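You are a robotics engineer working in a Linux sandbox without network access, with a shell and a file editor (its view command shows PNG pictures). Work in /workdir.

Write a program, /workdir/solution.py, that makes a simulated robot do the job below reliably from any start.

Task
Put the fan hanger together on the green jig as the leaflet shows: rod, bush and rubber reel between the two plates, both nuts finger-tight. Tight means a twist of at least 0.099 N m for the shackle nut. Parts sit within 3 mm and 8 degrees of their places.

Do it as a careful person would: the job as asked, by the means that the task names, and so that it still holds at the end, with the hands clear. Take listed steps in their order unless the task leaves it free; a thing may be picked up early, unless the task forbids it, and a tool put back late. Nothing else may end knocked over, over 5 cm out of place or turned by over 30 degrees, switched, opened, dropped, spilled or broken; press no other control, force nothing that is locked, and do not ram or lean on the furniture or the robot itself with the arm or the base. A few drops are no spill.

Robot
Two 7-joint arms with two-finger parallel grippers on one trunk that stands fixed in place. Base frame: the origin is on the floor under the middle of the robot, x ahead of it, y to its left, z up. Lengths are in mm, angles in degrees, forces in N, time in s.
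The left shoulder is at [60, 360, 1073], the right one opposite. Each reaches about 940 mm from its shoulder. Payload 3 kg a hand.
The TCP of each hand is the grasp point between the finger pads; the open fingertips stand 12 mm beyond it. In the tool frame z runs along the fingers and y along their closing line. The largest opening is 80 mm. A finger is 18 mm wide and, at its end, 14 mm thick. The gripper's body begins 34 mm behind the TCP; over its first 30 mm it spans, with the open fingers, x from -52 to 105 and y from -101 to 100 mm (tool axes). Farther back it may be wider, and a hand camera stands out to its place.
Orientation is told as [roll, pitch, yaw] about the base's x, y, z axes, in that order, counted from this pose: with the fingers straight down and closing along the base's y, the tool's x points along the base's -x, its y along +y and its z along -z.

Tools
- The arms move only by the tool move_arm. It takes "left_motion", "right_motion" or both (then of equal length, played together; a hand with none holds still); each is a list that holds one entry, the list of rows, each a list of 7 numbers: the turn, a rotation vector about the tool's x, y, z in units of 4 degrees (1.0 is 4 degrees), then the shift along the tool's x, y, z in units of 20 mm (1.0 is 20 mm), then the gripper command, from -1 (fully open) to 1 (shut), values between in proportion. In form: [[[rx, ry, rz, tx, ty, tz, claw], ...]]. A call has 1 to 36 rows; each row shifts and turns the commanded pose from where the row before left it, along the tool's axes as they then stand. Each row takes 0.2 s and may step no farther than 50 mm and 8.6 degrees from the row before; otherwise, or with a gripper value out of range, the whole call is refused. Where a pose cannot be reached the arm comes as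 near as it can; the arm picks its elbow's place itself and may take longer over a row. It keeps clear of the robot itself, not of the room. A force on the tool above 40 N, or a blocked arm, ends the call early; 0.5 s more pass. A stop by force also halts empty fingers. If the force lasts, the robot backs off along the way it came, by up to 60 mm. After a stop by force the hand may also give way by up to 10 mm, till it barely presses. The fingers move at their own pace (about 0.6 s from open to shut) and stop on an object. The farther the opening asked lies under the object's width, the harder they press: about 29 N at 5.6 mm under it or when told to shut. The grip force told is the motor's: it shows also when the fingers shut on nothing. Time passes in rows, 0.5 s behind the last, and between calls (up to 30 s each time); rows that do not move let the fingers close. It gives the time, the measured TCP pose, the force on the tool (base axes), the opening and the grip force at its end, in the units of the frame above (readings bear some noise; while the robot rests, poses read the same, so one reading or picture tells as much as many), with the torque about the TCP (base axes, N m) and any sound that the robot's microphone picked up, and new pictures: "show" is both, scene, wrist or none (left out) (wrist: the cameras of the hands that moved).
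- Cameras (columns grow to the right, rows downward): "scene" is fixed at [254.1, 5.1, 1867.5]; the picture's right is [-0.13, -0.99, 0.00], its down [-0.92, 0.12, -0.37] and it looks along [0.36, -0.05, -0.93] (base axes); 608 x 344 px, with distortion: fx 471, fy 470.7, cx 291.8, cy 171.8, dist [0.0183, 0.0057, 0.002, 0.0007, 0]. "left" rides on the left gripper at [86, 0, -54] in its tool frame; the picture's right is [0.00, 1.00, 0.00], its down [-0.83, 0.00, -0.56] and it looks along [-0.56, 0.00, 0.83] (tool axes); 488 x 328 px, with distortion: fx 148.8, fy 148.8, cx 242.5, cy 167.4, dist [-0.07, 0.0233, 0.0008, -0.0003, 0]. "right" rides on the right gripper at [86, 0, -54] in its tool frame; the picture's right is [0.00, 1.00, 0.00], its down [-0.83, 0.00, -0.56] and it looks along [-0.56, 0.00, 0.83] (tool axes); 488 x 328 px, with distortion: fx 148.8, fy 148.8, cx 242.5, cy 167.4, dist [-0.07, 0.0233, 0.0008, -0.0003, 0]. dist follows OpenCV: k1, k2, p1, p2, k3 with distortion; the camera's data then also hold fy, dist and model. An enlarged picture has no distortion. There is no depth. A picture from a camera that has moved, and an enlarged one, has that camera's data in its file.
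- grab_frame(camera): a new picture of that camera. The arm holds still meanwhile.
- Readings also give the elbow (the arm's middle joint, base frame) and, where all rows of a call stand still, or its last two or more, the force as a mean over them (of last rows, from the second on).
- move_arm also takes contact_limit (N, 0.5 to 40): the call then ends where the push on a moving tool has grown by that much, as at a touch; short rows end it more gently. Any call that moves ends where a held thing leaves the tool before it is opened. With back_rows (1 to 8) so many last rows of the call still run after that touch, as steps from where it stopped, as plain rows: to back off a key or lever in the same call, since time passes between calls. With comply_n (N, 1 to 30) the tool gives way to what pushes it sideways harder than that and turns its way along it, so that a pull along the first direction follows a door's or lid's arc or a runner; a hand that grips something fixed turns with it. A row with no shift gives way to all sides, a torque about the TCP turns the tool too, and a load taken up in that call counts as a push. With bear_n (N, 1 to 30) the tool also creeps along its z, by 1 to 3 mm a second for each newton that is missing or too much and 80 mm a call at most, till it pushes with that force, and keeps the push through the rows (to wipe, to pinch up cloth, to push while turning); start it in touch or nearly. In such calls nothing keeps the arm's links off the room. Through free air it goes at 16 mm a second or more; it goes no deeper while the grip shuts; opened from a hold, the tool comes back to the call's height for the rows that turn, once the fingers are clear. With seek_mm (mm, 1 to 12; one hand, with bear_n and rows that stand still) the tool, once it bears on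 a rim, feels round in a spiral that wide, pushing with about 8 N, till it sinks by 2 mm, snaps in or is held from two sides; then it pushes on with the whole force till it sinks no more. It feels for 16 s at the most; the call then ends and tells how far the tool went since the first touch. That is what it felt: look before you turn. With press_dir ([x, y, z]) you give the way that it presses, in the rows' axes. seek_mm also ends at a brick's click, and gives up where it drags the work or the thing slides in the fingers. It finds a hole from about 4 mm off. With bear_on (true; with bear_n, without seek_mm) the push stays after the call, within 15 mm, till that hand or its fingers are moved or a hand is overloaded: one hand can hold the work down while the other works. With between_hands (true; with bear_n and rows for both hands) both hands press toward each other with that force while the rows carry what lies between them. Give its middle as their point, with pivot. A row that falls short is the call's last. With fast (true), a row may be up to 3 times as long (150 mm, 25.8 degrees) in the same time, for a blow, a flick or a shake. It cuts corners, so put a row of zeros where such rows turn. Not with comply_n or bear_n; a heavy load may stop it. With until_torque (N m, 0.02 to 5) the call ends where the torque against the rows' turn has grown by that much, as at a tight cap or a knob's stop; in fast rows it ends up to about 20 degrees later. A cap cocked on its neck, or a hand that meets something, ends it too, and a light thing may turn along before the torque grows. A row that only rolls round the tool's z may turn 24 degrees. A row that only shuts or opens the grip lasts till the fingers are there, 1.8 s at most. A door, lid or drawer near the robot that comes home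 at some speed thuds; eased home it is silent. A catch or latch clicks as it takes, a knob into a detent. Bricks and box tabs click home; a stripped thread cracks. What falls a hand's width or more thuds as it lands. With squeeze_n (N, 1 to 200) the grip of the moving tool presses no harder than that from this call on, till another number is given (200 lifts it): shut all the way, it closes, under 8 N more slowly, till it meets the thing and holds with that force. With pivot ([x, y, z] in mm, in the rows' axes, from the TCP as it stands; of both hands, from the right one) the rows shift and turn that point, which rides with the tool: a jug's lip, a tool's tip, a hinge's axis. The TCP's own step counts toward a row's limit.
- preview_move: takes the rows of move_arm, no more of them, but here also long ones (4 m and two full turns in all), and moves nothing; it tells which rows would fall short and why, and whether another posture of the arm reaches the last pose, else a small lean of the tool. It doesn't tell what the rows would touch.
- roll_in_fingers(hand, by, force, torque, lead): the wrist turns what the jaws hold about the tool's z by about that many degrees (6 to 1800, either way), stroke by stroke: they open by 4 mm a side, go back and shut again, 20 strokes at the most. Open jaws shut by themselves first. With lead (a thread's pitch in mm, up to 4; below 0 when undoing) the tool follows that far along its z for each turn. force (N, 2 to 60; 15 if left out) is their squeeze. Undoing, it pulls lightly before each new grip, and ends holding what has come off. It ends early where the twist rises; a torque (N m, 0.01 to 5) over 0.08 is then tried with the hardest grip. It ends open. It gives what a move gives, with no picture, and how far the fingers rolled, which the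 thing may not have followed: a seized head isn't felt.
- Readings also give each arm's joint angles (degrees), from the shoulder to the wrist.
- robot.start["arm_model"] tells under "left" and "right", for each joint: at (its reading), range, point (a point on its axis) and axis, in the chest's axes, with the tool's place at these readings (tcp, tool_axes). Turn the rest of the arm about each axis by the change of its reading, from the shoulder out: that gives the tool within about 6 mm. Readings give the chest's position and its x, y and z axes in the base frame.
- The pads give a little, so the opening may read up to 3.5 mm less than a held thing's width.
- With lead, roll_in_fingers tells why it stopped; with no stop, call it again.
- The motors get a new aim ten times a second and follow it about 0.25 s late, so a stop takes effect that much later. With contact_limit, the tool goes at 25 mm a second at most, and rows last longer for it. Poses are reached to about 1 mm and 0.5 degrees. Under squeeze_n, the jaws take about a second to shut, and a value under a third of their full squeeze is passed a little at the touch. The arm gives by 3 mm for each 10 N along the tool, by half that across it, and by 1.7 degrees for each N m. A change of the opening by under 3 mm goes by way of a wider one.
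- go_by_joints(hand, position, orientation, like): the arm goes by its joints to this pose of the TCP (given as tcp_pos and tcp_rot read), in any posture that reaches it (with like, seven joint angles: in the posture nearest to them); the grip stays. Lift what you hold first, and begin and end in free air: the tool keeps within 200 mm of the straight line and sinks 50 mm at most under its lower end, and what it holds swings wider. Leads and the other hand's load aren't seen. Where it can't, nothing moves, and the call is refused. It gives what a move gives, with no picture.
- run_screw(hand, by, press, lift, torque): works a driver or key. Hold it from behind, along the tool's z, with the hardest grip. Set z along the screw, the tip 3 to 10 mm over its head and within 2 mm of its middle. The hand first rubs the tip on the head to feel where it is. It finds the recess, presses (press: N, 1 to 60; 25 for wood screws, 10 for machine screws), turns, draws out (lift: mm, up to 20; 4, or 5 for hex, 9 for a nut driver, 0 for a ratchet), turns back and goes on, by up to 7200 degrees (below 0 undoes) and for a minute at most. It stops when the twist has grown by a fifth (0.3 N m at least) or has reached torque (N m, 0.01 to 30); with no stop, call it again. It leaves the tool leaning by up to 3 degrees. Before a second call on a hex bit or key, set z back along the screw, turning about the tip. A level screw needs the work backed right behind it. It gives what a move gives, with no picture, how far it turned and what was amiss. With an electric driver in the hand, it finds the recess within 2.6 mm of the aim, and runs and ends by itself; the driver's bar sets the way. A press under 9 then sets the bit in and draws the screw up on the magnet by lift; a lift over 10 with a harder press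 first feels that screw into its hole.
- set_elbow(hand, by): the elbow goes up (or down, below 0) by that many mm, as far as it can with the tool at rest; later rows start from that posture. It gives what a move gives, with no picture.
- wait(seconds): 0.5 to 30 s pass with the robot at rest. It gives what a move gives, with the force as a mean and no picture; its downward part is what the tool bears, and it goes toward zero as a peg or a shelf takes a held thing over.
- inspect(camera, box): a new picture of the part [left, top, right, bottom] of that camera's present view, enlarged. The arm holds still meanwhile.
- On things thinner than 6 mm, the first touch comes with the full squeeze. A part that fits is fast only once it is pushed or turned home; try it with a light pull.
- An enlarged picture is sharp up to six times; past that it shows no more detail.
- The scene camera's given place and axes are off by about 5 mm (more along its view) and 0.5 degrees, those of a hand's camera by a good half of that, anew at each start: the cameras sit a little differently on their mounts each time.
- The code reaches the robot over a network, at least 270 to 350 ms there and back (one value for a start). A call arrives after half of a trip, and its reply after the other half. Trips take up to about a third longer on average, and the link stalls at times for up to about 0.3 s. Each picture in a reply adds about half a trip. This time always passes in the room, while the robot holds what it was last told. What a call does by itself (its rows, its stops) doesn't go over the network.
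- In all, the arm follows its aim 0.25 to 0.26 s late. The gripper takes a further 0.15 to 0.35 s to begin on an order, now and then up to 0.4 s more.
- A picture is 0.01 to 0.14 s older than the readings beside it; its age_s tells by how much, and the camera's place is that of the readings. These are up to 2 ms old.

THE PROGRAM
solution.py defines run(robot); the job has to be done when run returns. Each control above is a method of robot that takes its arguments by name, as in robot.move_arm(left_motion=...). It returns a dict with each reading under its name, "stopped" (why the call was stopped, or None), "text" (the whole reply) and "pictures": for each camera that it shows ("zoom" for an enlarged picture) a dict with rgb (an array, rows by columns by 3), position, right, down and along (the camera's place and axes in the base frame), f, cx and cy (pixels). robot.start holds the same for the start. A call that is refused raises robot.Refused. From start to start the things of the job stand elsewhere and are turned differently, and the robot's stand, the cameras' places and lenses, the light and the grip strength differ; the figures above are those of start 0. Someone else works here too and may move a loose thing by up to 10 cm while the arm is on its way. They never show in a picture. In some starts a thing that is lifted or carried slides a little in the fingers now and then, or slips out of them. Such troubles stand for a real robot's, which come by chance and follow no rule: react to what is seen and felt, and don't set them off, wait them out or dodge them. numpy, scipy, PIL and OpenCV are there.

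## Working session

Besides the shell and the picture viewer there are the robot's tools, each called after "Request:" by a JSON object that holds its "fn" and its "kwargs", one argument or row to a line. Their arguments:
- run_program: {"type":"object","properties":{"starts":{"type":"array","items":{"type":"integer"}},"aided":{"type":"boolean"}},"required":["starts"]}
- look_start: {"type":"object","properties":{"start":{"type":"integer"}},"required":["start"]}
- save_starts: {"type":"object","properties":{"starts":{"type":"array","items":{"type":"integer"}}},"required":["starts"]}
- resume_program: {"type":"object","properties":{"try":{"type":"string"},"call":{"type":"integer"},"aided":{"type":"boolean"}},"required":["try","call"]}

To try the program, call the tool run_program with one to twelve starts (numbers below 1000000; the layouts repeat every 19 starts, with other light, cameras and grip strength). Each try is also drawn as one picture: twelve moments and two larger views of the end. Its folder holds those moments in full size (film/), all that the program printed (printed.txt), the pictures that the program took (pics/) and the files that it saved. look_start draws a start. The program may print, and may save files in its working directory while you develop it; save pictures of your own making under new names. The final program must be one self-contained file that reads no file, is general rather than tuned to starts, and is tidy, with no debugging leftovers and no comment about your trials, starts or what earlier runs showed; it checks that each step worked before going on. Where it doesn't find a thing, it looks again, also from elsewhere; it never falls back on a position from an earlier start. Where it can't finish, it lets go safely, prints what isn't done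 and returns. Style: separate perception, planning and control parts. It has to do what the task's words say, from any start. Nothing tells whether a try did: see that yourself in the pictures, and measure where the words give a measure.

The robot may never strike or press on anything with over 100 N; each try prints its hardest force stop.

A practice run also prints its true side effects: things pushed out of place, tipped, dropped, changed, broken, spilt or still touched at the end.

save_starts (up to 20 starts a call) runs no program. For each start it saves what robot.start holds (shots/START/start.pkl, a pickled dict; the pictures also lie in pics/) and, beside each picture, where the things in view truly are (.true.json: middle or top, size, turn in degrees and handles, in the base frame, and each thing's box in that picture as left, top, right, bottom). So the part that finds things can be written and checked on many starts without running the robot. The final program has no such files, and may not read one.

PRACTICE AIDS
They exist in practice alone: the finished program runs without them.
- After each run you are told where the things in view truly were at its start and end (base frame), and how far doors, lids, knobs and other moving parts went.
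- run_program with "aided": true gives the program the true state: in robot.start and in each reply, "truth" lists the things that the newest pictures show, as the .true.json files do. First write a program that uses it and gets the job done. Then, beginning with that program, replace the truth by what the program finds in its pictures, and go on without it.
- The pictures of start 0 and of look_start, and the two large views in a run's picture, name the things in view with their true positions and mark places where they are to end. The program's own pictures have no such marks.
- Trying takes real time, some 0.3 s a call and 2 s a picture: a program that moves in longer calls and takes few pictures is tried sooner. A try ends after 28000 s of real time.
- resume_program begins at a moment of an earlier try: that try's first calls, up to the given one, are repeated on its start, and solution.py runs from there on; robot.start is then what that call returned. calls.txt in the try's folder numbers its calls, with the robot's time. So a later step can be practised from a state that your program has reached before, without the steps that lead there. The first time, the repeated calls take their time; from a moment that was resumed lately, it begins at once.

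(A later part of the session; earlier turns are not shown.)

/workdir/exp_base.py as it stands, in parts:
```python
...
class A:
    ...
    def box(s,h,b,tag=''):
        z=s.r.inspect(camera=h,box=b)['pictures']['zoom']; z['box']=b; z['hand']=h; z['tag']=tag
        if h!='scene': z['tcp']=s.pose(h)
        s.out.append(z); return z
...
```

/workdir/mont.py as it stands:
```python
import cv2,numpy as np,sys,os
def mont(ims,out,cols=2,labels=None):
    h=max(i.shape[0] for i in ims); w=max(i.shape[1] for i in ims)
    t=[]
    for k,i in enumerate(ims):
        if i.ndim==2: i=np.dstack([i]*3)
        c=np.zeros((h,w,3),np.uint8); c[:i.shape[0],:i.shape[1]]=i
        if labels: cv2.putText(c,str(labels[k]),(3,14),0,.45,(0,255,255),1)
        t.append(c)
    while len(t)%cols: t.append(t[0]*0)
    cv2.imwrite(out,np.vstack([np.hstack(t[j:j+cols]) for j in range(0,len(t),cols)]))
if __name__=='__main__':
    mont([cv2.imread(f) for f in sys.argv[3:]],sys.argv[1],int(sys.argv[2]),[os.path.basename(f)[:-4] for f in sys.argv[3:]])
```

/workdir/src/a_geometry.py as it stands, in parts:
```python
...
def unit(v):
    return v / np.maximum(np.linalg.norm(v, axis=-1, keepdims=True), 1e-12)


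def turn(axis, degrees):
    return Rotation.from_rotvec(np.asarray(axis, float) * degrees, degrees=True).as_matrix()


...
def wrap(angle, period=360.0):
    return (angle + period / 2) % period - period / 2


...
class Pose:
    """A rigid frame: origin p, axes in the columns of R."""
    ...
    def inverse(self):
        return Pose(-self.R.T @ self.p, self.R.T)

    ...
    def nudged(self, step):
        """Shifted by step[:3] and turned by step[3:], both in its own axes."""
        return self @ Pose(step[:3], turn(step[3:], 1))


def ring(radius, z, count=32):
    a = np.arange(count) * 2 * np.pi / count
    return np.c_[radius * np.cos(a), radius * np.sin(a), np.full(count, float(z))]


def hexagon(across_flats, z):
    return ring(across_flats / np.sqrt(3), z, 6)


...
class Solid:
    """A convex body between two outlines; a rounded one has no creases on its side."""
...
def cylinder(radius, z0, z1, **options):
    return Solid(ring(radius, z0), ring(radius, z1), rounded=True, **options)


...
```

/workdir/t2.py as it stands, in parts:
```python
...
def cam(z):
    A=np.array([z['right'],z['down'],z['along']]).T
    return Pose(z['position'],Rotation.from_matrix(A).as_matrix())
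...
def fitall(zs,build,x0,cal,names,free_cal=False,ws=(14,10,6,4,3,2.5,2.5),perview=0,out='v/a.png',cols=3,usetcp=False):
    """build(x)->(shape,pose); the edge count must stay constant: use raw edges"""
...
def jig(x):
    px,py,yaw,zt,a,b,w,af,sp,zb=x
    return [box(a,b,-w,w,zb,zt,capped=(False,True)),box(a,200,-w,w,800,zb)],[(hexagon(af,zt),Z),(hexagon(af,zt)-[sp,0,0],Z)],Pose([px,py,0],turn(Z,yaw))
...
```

View /workdir/v/a.png

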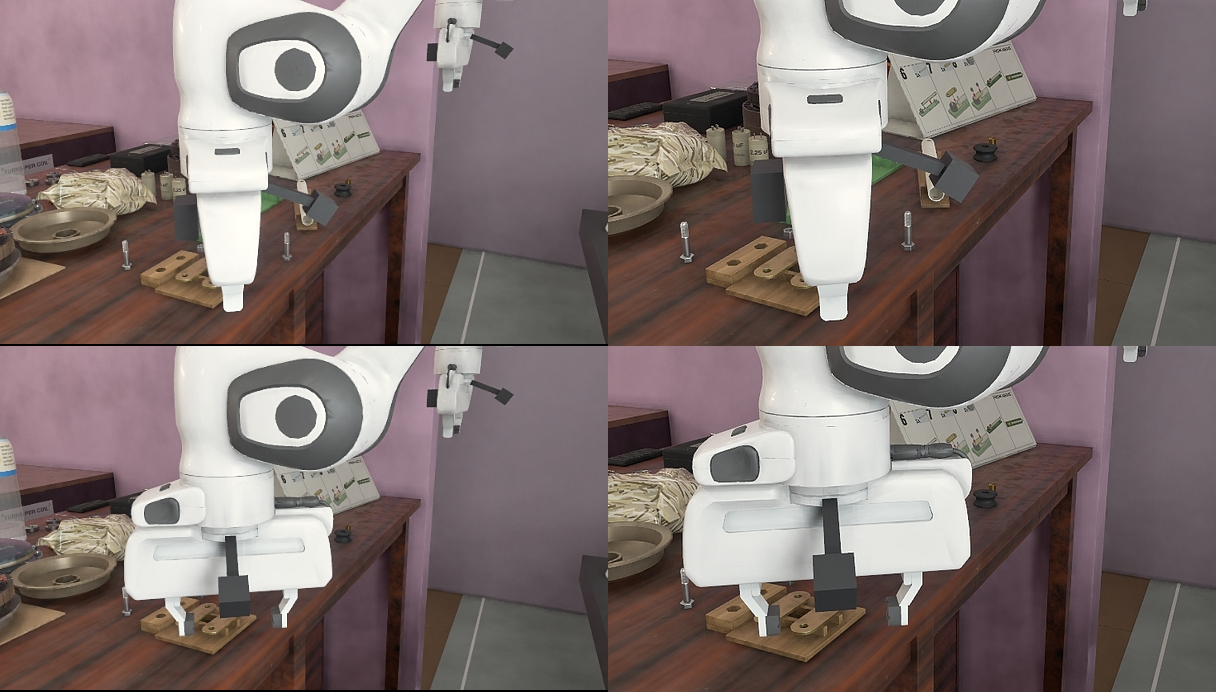

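View /workdir/v/b.png

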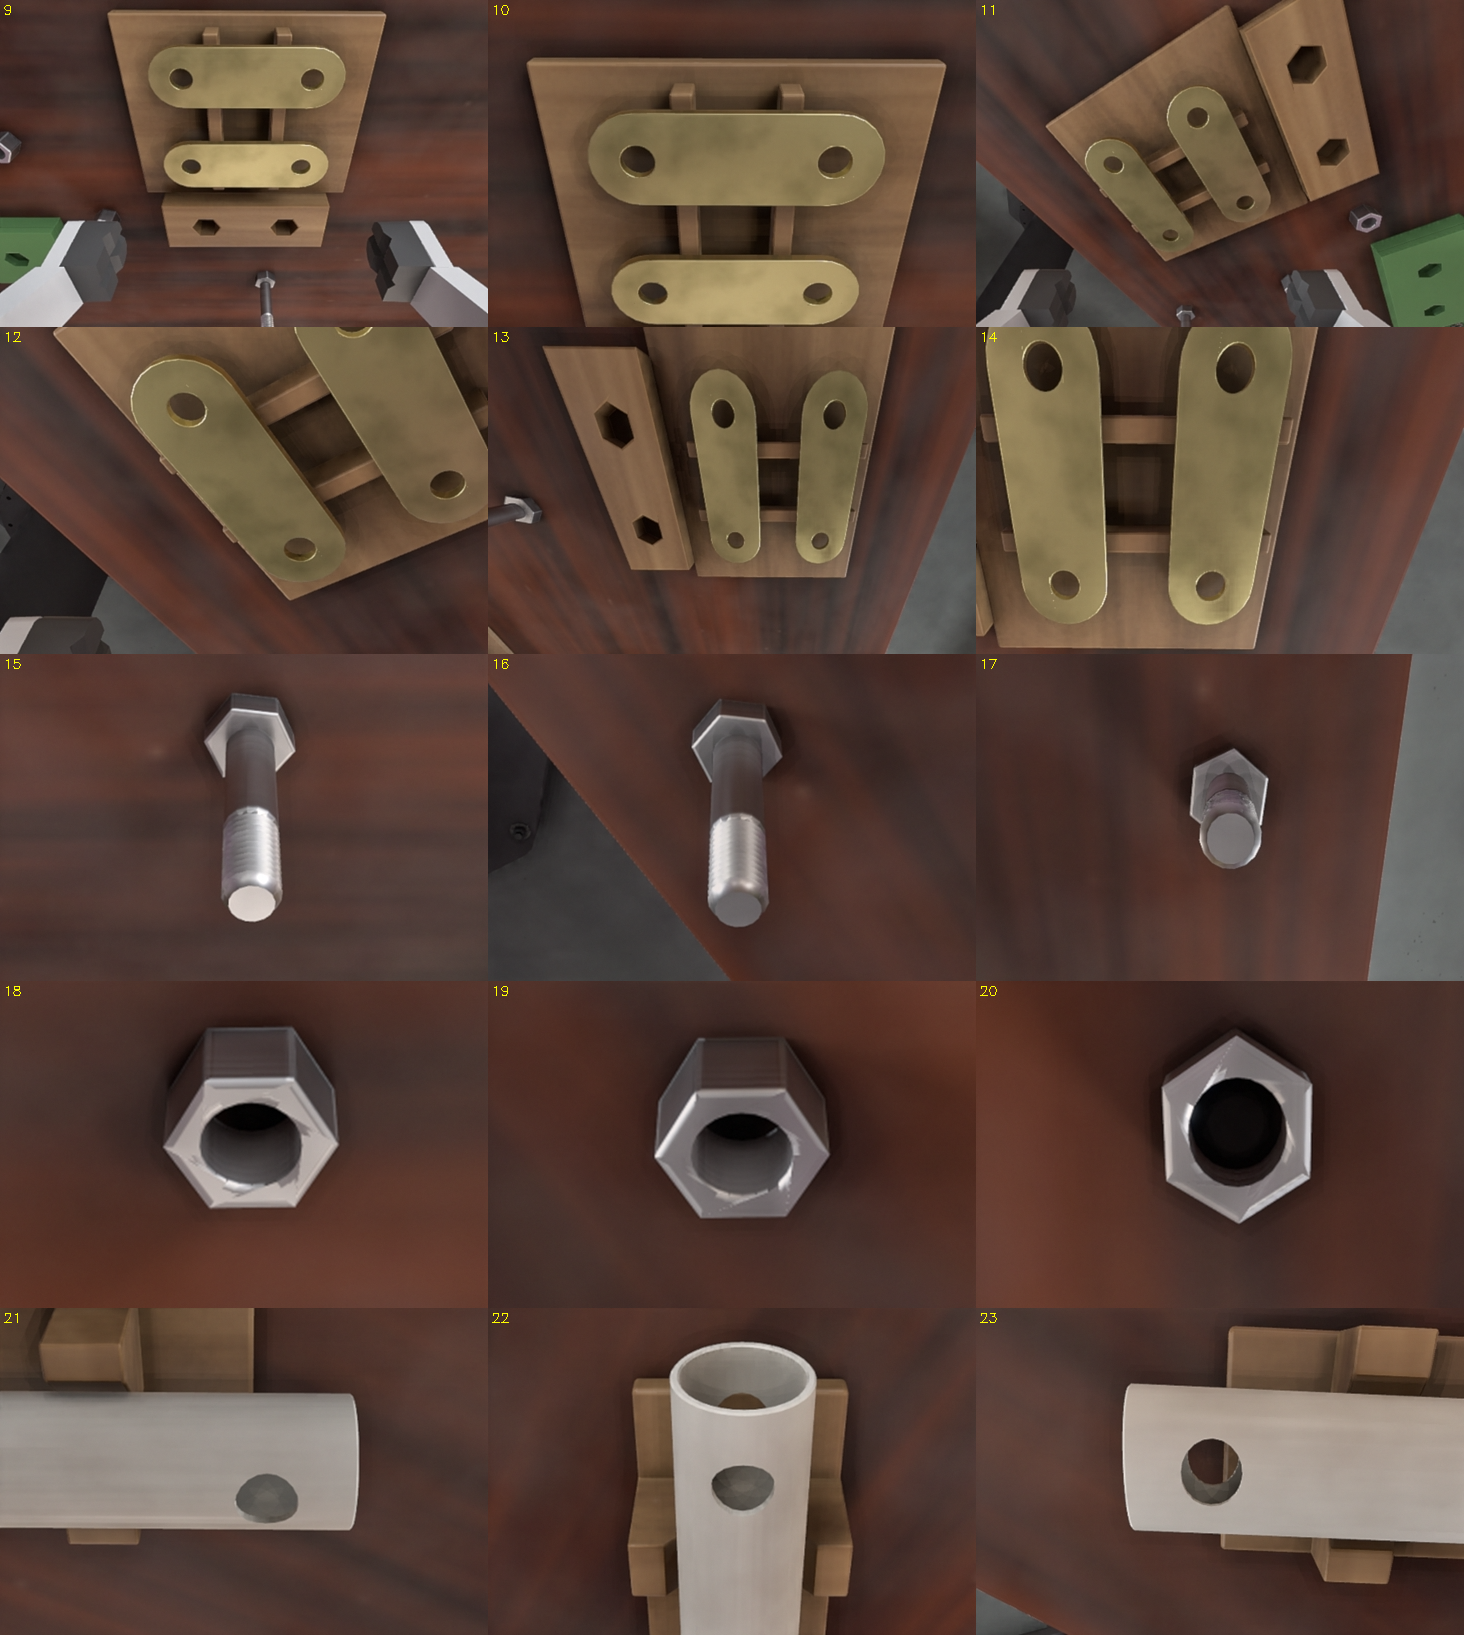

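View /workdir/v/c.png

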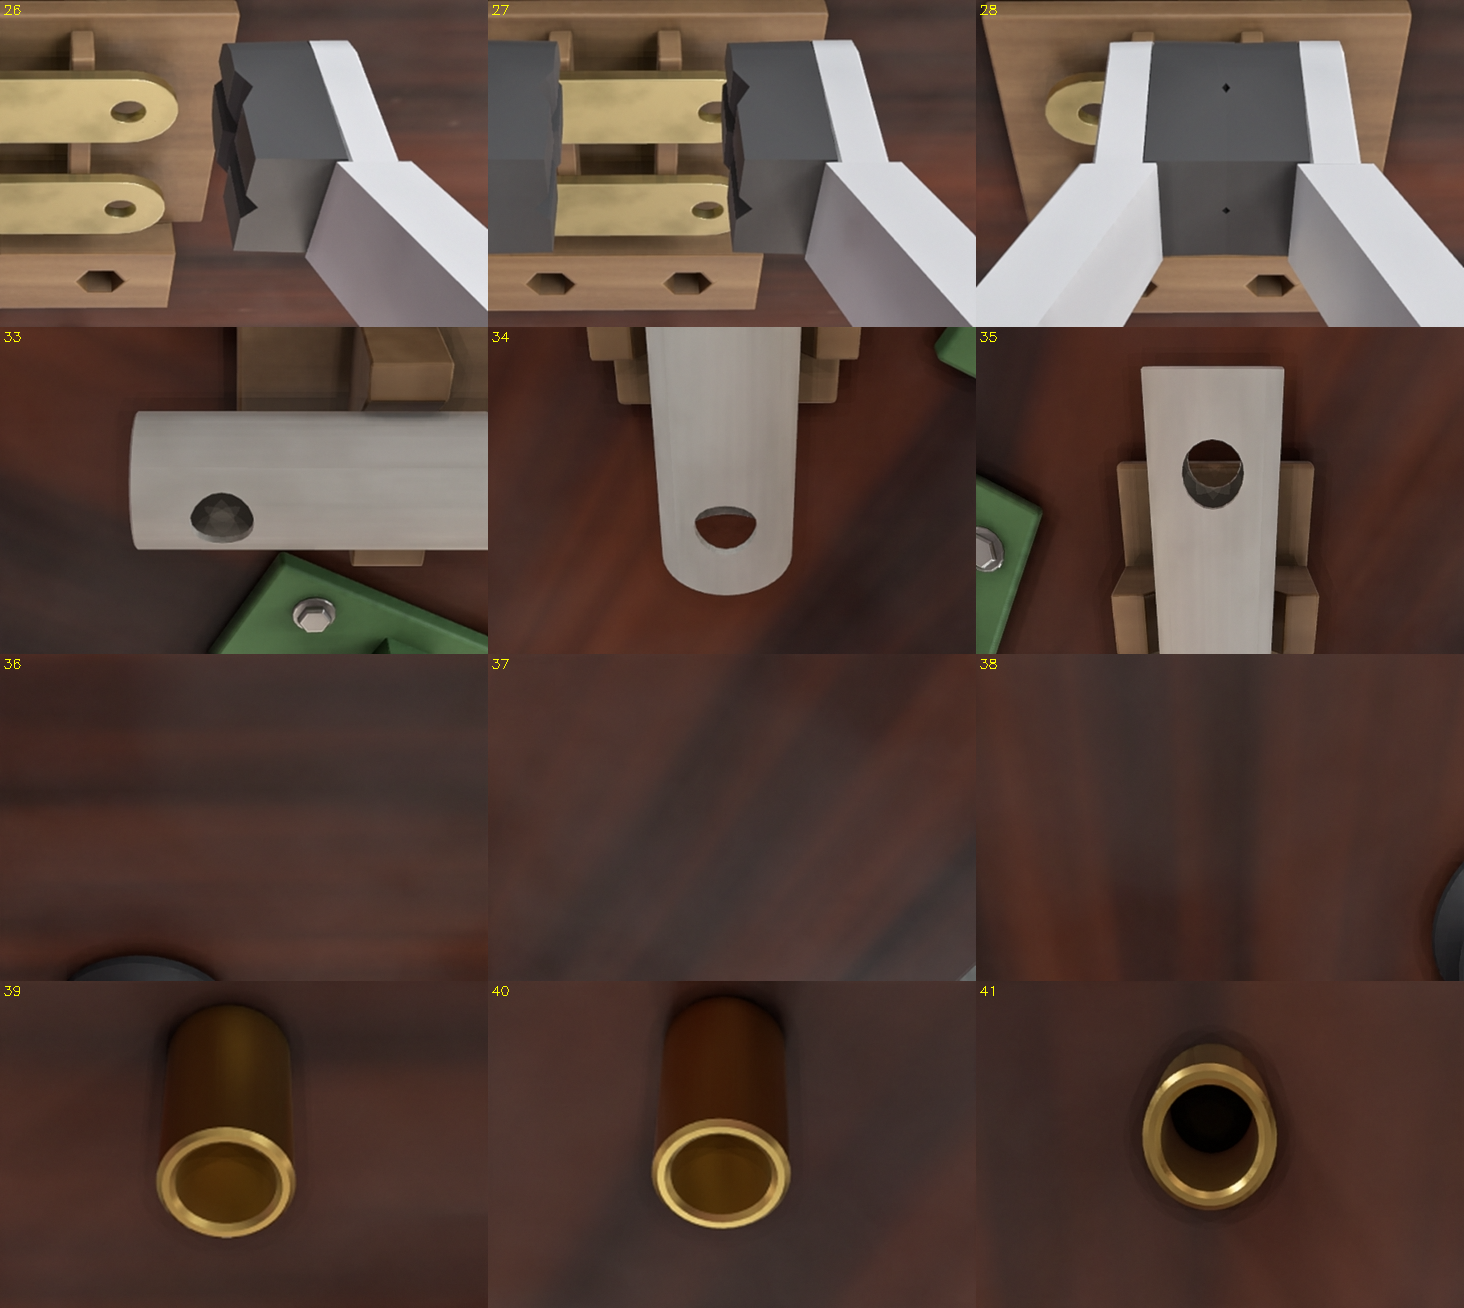

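```bash
cd /workdir; cat > t4.py <<'EOF'
from t2 import *
o=pickle.load(open('runs/006_start11/out.pkl','rb'))
T=lambda t,h=None:[z for z in o if z['tag']==t and (h is None or z['hand']==h)]
N='px py yaw zt a b w af sp zb'
def onplane(z,u,zz,cal=np.zeros(6)):
    C=cam(z).nudged(cal[:6]); d=C.R@[(u[0]-z['cx'])/z['f'],(u[1]-z['cy'])/z['f'],1]; return C.p+d*(zz-C.p[2])/d[2]
for z in T('jig'):
    im=z['rgb'].astype(float); g=(im[...,1]>im[...,0]*1.1); m=g&(im[...,1]<.8*cv2.medianBlur(z['rgb'][...,1],151))
    n,l,st,ce=cv2.connectedComponentsWithStats(cv2.morphologyEx(m.astype(np.uint8),cv2.MORPH_OPEN,np.ones((5,5))))
    print([onplane(z,c,812).round(1) for s,c in zip(st[1:],ce[1:]) if s[4]>300 and s[4]>.5*s[2]*s[3] and max(s[2],s[3])<90])
mont([z['rgb'][::2,::2,::-1] for z in T('jig')],'v/a.png',4)
EOF
python3 t4.py
```

```text
[array([787.1,  98.4, 812. ]), array([787.3, 149.6, 812. ])]
[array([792.6, 150.3, 812. ]), array([792.5,  99. , 812. ])]
[array([789.9, 100.5, 812. ])]
[array([788.3,  95.7, 812. ]), array([788.4, 146.8, 812. ])]
[array([786.9, 149.1, 812. ]), array([787.1,  97.2, 812. ])]
[array([787.4,  97.1, 812. ]), array([787.2, 149. , 812. ])]
[array([787.3,  97.1, 812. ]), array([787.3, 149. , 812. ])]
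[array([787.2,  96.9, 812. ]), array([787.1, 148.8, 812. ])]
```

View /workdir/v/a.png

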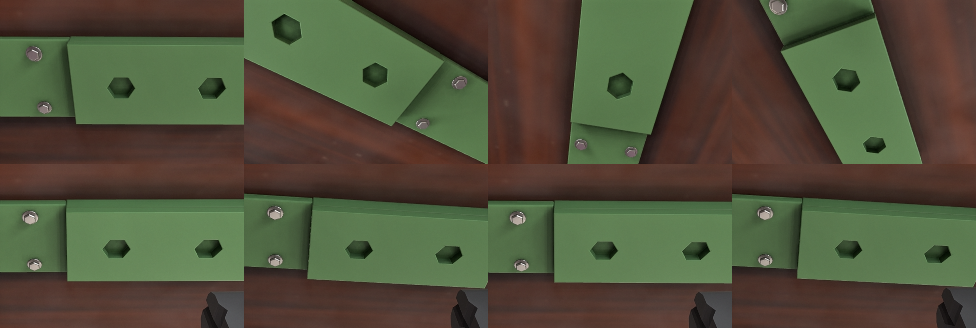

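```bash
cd /workdir; cat > t5.py <<'EOF'
from t2 import *
o=pickle.load(open('runs/006_start11/out.pkl','rb'))
T=lambda t,h=None:[z for z in o if z['tag']==t and (h is None or z['hand']==h)]
N='px py yaw zt a b w af sp zb'
def jig2(x): return jig([*x[:3],811.5,*x[3:]])
x,c=fitall(T('jig','left'),jig2,[790,98.5,-90,-82,28,26,13.75,52,804],np.zeros(7),'px py yaw a b w af sp zb',1,ws=(25,20,14,10,6,4,3,2.5))
x,c=fitall(T('jig','left'),jig2,x,c,'px py yaw a b w af sp zb',1,ws=(4,3,2.5),perview=8)
def stadium(r,sp,z):
    a=np.linspace(-np.pi/2,np.pi/2,13); h=np.c_[sp/2+r*np.cos(a),r*np.sin(a),np.full(13,z)]; return np.vstack([h,h*[-1,-1,1]])
def plate(x):
    px,py,pz,yaw,r,L,sp,hr,t=x
    return [Solid(stadium(r,L,-t),stadium(r,L,0),True)],[(ring(hr,0)+[s*sp/2,0,0],Z) for s in(-1,1)],Pose([px,py,pz],turn(Z,yaw))
fitall(T('plate'),plate,[662,295,819,-90,13,52,52,4.5,3],c,'px py pz yaw r L sp hr t',perview=8,out='v/1.png')
def board(x):
    px,py,yaw,w,y0,y1,t,bw,y2,bt,r0,r1,ra,rb=x
    return [box(-w,w,y0,y1,800,t),box(-bw,bw,y1,y2,800,bt),box(r0,r1,ra,rb,t,816),box(-r1,-r0,ra,rb,t,816)],[],Pose([px,py,0],turn(Z,yaw))
fitall(T('board'),board,[705,295,-90,55,-66,30,804,50,66,815,12,18,-63,20],c,'px py yaw w y0 y1 t bw y2 bt r0 r1 ra rb',perview=8,out='v/2.png')
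def bolt(x):
    px,py,pz,yaw,af,hh,r,L,ch,rt=x
    return [Solid(hexagon(af,0),hexagon(af,hh)),cylinder(r,hh,L-ch,capped=(False,False)),Solid(ring(r,L-ch),ring(rt,L),True,(False,True))],[],Pose([px,py,pz],turn(Z,yaw))
fitall(T('bolt'),bolt,[621,178,800,-37,13,5.3,4,44,1.5,2.8],c,'px py pz yaw af hh r L ch rt',perview=8,out='v/3.png',ws=(10,6,4,3,3))
def nut(x):
    px,py,pz,yaw,af,hh,r=x
    return [Solid(hexagon(af,0),hexagon(af,hh))],[(ring(r,hh),Z)],Pose([px,py,pz],turn(Z,yaw))
fitall(T('nut'),nut,[707,171,800,31,13,9,4.2],c,'px py pz yaw af hh r',perview=8,out='v/4.png')
def rod(x):
    px,py,pz,yaw,r,e,hr,ri=x
    sw=lambda a:a[:,[2,0,1]]
    h=ring(hr,0); h[:,2]=np.sqrt(r*r-h[:,1]**2)
    return [Solid(sw(ring(r,-e,64)),sw(ring(r,100,64)),True)],[(h,Z),(sw(ring(ri,-e)),-X)],Pose([px,py,pz],turn(Z,yaw))
fitall(T('rodA'),rod,[642,54,825.8,-62,10.65,13,4.6,9.2],c,'px py pz yaw r e hr ri',perview=8,out='v/5.png')
xr,cr=fitall(T('rodB'),rod,[738,-126,825.8,118,10.65,13,4.6,9.2],np.zeros(7),'px py pz yaw r e hr ri',1,out='v/6.png',ws=(30,30,20,14,10,6,4,3))
def bush(x):
    px,py,pz,r,hh,ri=x
    return [cylinder(r,0,hh)],[(ring(ri,hh),Z)],Pose([px,py,pz])
fitall(T('bush'),bush,[667,-233,800,6,21,4.4],cr,'px py pz r hh ri',perview=4,out='v/7.png')
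mont([cv2.imread(f'v/{i}.png') for i in (2,3,7)],'v/a.png',1)
EOF
python3 t5.py
```

```text
{'px': 789.89, 'py': 97.93, 'yaw': -90.43, 'a': -83.78, 'b': 27.75, 'w': 25.87, 'af': 13.66, 'sp': 51.7, 'zb': 803.96} cal [-0.8   0.7   0.59 -0.44  0.06  0.24  0.  ] medres [0.22 0.17 0.06 0.16]
{'px': 789.93, 'py': 97.95, 'yaw': -90.2, 'a': -83.41, 'b': 27.52, 'w': 25.66, 'af': 13.54, 'sp': 51.24, 'zb': 803.97} cal [-1.13  0.79  1.74 -0.38  0.26  0.07  0.  ] medres [0.11 0.1  0.04 0.13]
[[ 0.01 -0.01 -0.01  0.33]
 [-0.   -0.01  0.15 -0.  ]
 [-0.04 -0.02 -0.15 -0.18]]
{'px': 662.36, 'py': 295.08, 'pz': 818.03, 'yaw': -90.2, 'r': 12.99, 'L': 51.13, 'sp': 51.39, 'hr': 4.44, 't': -0.01} cal [-1.13  0.79  1.74 -0.38  0.26  0.07  0.  ] medres [0.11 0.11 0.19]
[[ 0.    0.12 -0.04]
 [ 0.02 -0.01 -0.88]
 [ 0.28  0.   -0.01]]
{'px': 706.2, 'py': 294.91, 'yaw': -90.22, 'w': 54.86, 'y0': -66.31, 'y1': 30.94, 't': 805.89, 'bw': 44.97, 'y2': 65.11, 'bt': 816.47, 'r0': 11.15, 'r1': 16.9, 'ra': -60.37, 'rb': 18.97} cal [-1.13  0.79  1.74 -0.38  0.26  0.07  0.  ] medres [0.19 0.17 0.12]
[[ 0.    0.74 -0.01]
 [-0.    0.78 -1.17]
 [ 2.55  3.14  3.1 ]]
{'px': 620.63, 'py': 177.83, 'pz': 799.4, 'yaw': -37.46, 'af': 12.93, 'hh': 5.29, 'r': 3.91, 'L': 43.84, 'ch': 1.91, 'rt': 2.96} cal [-1.13  0.79  1.74 -0.38  0.26  0.07  0.  ] medres [0.36 0.16 0.52]
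[[ 0.02  0.01 -0.08]
 [-0.01  0.02 -1.03]
 [-0.03  0.02  1.04]]
{'px': 706.42, 'py': 170.41, 'pz': 799.37, 'yaw': 30.8, 'af': 12.87, 'hh': 8.84, 'r': 4.31} cal [-1.13  0.79  1.74 -0.38  0.26  0.07  0.  ] medres [0.2  0.16 0.15]
[[ 0.01 -0.07  0.02]
 [-0.03  0.04 -0.99]
 [ 0.02 -0.08  0.32]]
{'px': 642.14, 'py': 53.99, 'pz': 825.28, 'yaw': -62.26, 'r': 10.31, 'e': 12.8, 'hr': 4.45, 'ri': 9.6} cal [-1.13  0.79  1.74 -0.38  0.26  0.07  0.  ] medres [0.17 0.25 0.11]
[[-0.    0.23 -0.01]
 [-0.02 -1.    0.15]
 [-0.01 -0.27  0.04]]
{'px': 738.23, 'py': -125.35, 'pz': 825.65, 'yaw': 118.21, 'r': 10.49, 'e': 12.87, 'hr': 4.48, 'ri': 9.2} cal [ 1.21  1.4   1.49 -0.24  0.14 -0.16  0.  ] medres [0.12 0.07 0.08]
{'px': 666.95, 'py': -232.87, 'pz': 800.75, 'r': 5.97, 'hh': 19.75, 'ri': 4.38} cal [ 1.21  1.4   1.49 -0.24  0.14 -0.16  0.  ] medres [0.34 0.39 0.24]
[[ 0.   -0.07  0.07]
 [-0.3  -0.02  0.1 ]
 [-0.22  0.    0.06]]/workdir/t5.py:29: RuntimeWarning: invalid value encountered in sqrt
  h=ring(hr,0); h[:,2]=np.sqrt(r*r-h[:,1]**2)
```

View /workdir/v/a.png

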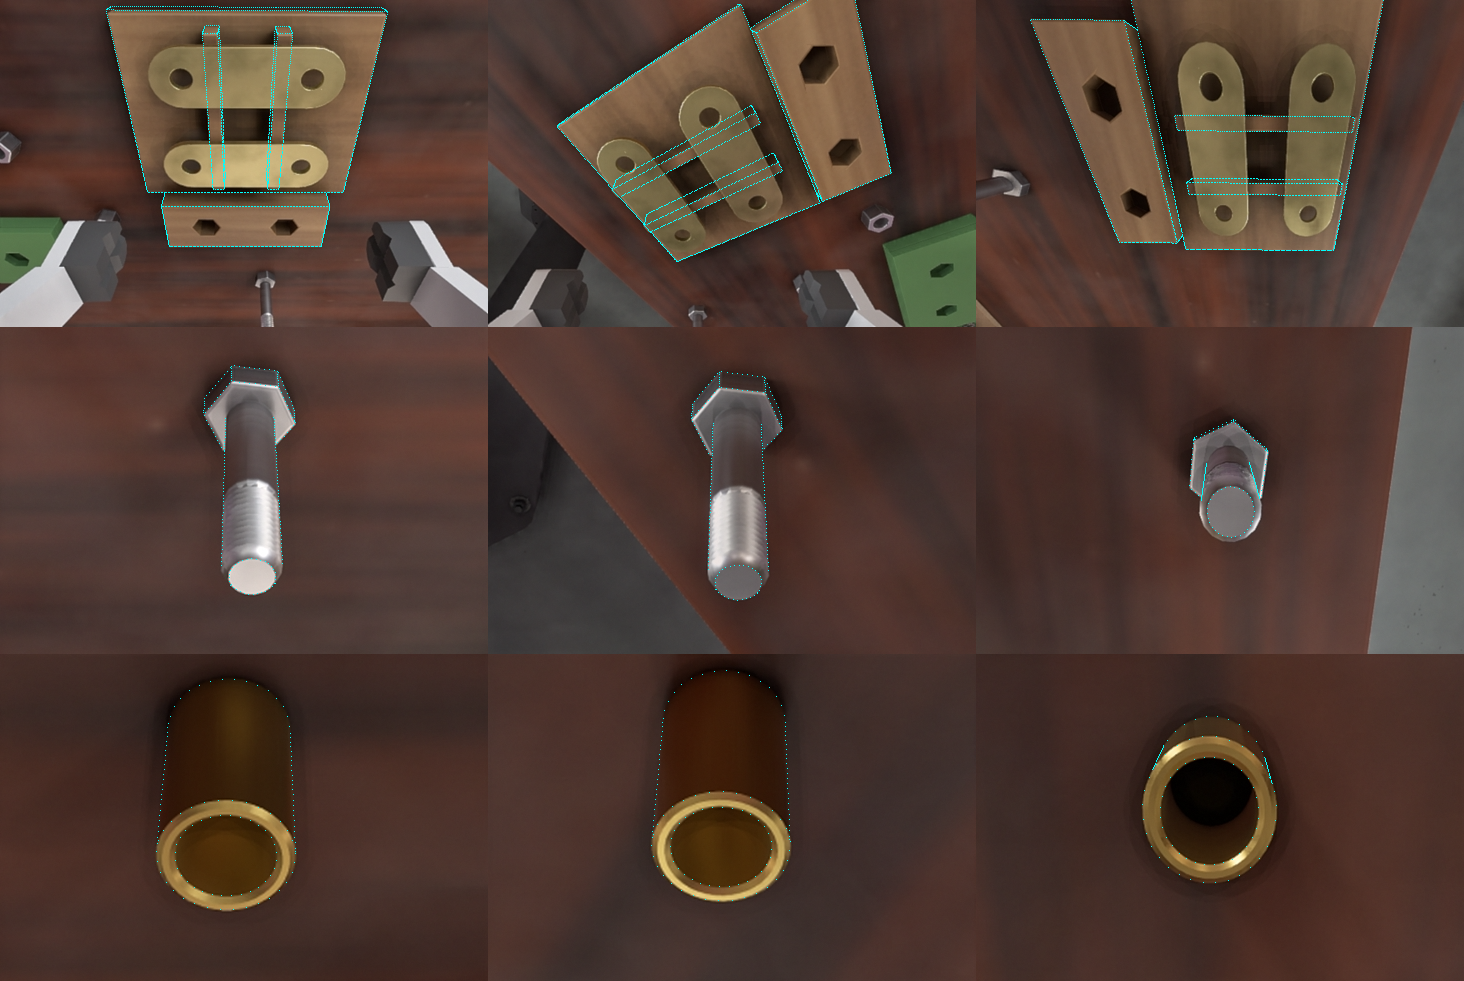

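```bash
cd /workdir; cat > t6.py <<'EOF'
from t2 import *
xs=np.arange(400,1100,2.);ys=np.arange(500,-600,-2.)
G=np.stack([*np.meshgrid(xs[::-1],ys,indexing='ij')],-1); G=np.dstack([G,np.full(G.shape[:2],808.)])
for i in range(19):
    d=pickle.load(open(f'shots/{i}/start.pkl','rb')); r=[]
    for c in('scene','left','right'):
        z=d['pictures'][c]; q=cam(z).inverse()(G.reshape(-1,3))
        uv=cv2.projectPoints(q,np.zeros(3),np.zeros(3),np.array([[z['f'],0,z['cx']],[0,z['fy'],z['cy']],[0,0,1]]),z['dist'])[0].reshape(*G.shape[:2],2).astype(np.float32)
        im=cv2.remap(z['rgb'],uv[...,0],uv[...,1],1).astype(float)
        m=((im[...,1]>1.12*im[...,0])&(im[...,1]>1.12*im[...,2])&(im[...,1]>40)).astype(np.uint8)
        n,l,st,ce=cv2.connectedComponentsWithStats(m)
        if n<2: continue
        k=1+st[1:,4].argmax(); P=G[l==k][:,:2]; (cx,cy),(a,b),an=cv2.minAreaRect(P.astype(np.float32))
        if max(a,b)>270: r.append((cx,cy+58,max(a,b),wrap(an,90)))
    if not r: print(i); continue
    j=np.median(r,0); print(i,j.round(0),'L in/out',np.hypot(j[0]-60,j[1]-360).round(),np.hypot(j[0]-60,j[1]-308).round(),'R',np.hypot(j[0]-60,j[1]+360).round(),np.hypot(j[0]-60,j[1]+412).round())
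o=pickle.load(open('runs/006_start11/out.pkl','rb'))
T=lambda t,h=None:[z for z in o if z['tag']==t and (h is None or z['hand']==h)]
def jig2(x): return jig([*x[:3],811.5,-82,28,26,13.75,52,804])
x,c=fitall(T('jig','left'),jig2,[790,98.5,-90],np.zeros(7),'px py yaw',1,ws=(25,20,14,10,6,4,3,2.5))
F=T('fingers')
Ms=[Pose(*z['tcp']).inverse()@cam(z) for z in o if z['hand']=='left']
M=Pose(np.mean([m.p for m in Ms],0),Rotation.from_matrix([m.R for m in Ms]).mean().as_matrix()); print(M.p,np.std([m.p for m in Ms],0),M.R.round(4).tolist()); M=M.nudged(c[:6])
def at(z,u,ax,val):
    d=M.R@[(u[0]-z['cx'])/z['f'],(u[1]-z['cy'])/z['f'],1]; return M.p+d*(val-M.p[ax])/d[ax]
print([z['opening'] for z in F])
def tri(u1,u2):
    d=[M.R@[(u[0]-z['cx'])/z['f'],(u[1]-z['cy'])/z['f'],1] for z,u in((F[2],u1),(F[4],u2))]
    o_=[M.p-[0,F[2]['opening']/2,0],M.p]
    A=sum(np.eye(3)-np.outer(unit(k),unit(k)) for k in d); b=sum((np.eye(3)-np.outer(unit(k),unit(k)))@p for k,p in zip(d,o_)); return np.linalg.solve(A,b)
print(tri((309,41),(323,41)),tri((349,160),(362-27,161)),tri((383,161),(384,163)),tri((338,162),(320,163)),tri((306,254),(313,256)))
print(at(F[4],(250,87.5),0,9),at(F[4],(250,210.5),0,0),at(F[4],(250,43),0,9),at(F[4],(250,161),0,9))
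cv2.imwrite('v/a.png',np.hstack([cv2.resize((255*(z['rgb'][:290,a:b,::-1]/255.)**.6).astype(np.uint8),None,fx=2.5,fy=2.5,interpolation=cv2.INTER_CUBIC) for z,a,b in((F[0],170,430),(F[4],100,400))]))
EOF
python3 t6.py
```

```text
0 [736. 146. 280.   1.] L in/out 709.0 695.0 R 844.0 876.0
1 [589.  -3. 284.   0.] L in/out 642.0 614.0 R 638.0 669.0
2 [686.  50. 280.   0.] L in/out 699.0 677.0 R 748.0 778.0
3 [640.  50. 284.   1.] L in/out 657.0 634.0 R 710.0 741.0
4 [789. -48. 280.   1.] L in/out 836.0 812.0 R 793.0 815.0
5 [784.  51. 284.   0.] L in/out 787.0 768.0 R 833.0 859.0
6 [695.   0. 290.   0.] L in/out 730.0 706.0 R 730.0 757.0
7 [687.   4. 287.   1.] L in/out 721.0 697.0 R 725.0 753.0
8 [789.  53. 280.   1.] L in/out 791.0 772.0 R 838.0 865.0
9 [642.  -4. 276.   0.] L in/out 687.0 661.0 R 682.0 711.0
10 [737.  -1. 286.   1.] L in/out 767.0 744.0 R 766.0 792.0
11 [784.  97. 282.   1.] L in/out 770.0 754.0 R 856.0 885.0
12 [738. -45. 286.   0.] L in/out 790.0 764.0 R 748.0 771.0
13 [692.  98. 284.   0.] L in/out 684.0 666.0 R 781.0 812.0
14 [789. 103. 286.   1.] L in/out 773.0 758.0 R 864.0 893.0
15 [641.  45. 282.   0.] L in/out 661.0 638.0 R 708.0 739.0
16 [739.  49. 286.   0.] L in/out 747.0 727.0 R 793.0 821.0
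17 [634.  49. 282.   0.] L in/out 653.0 630.0 R 705.0 736.0
18 [639. 156. 282.   0.] L in/out 614.0 599.0 R 776.0 811.0
{'px': 789.91, 'py': 98.0, 'yaw': -90.49} cal [-0.85  0.71 -0.23 -0.47  0.07  0.3   0.  ] medres [0.23 0.16 0.09 0.18]
[ 86.12  -0.04 -54.27] [0.15 0.26 0.13] [[-0.0004, -0.8272, -0.5619], [1.0, -0.0003, -0.0003], [0.0001, -0.5619, 0.8272]]
[80.2, 60.0, 40.3, 19.8, 0.1]
[11.54  7.75  7.95] [12.07  7.67 -7.04] [ 6.53 13.3  -3.63] [13.24  6.11 -7.99] [-4.6   6.25 -7.32]
[ 9.   -0.33  3.92] [ 0.   -0.41 -4.75] [ 9.   -0.27  9.99] [ 9.   -0.41 -4.85]
```

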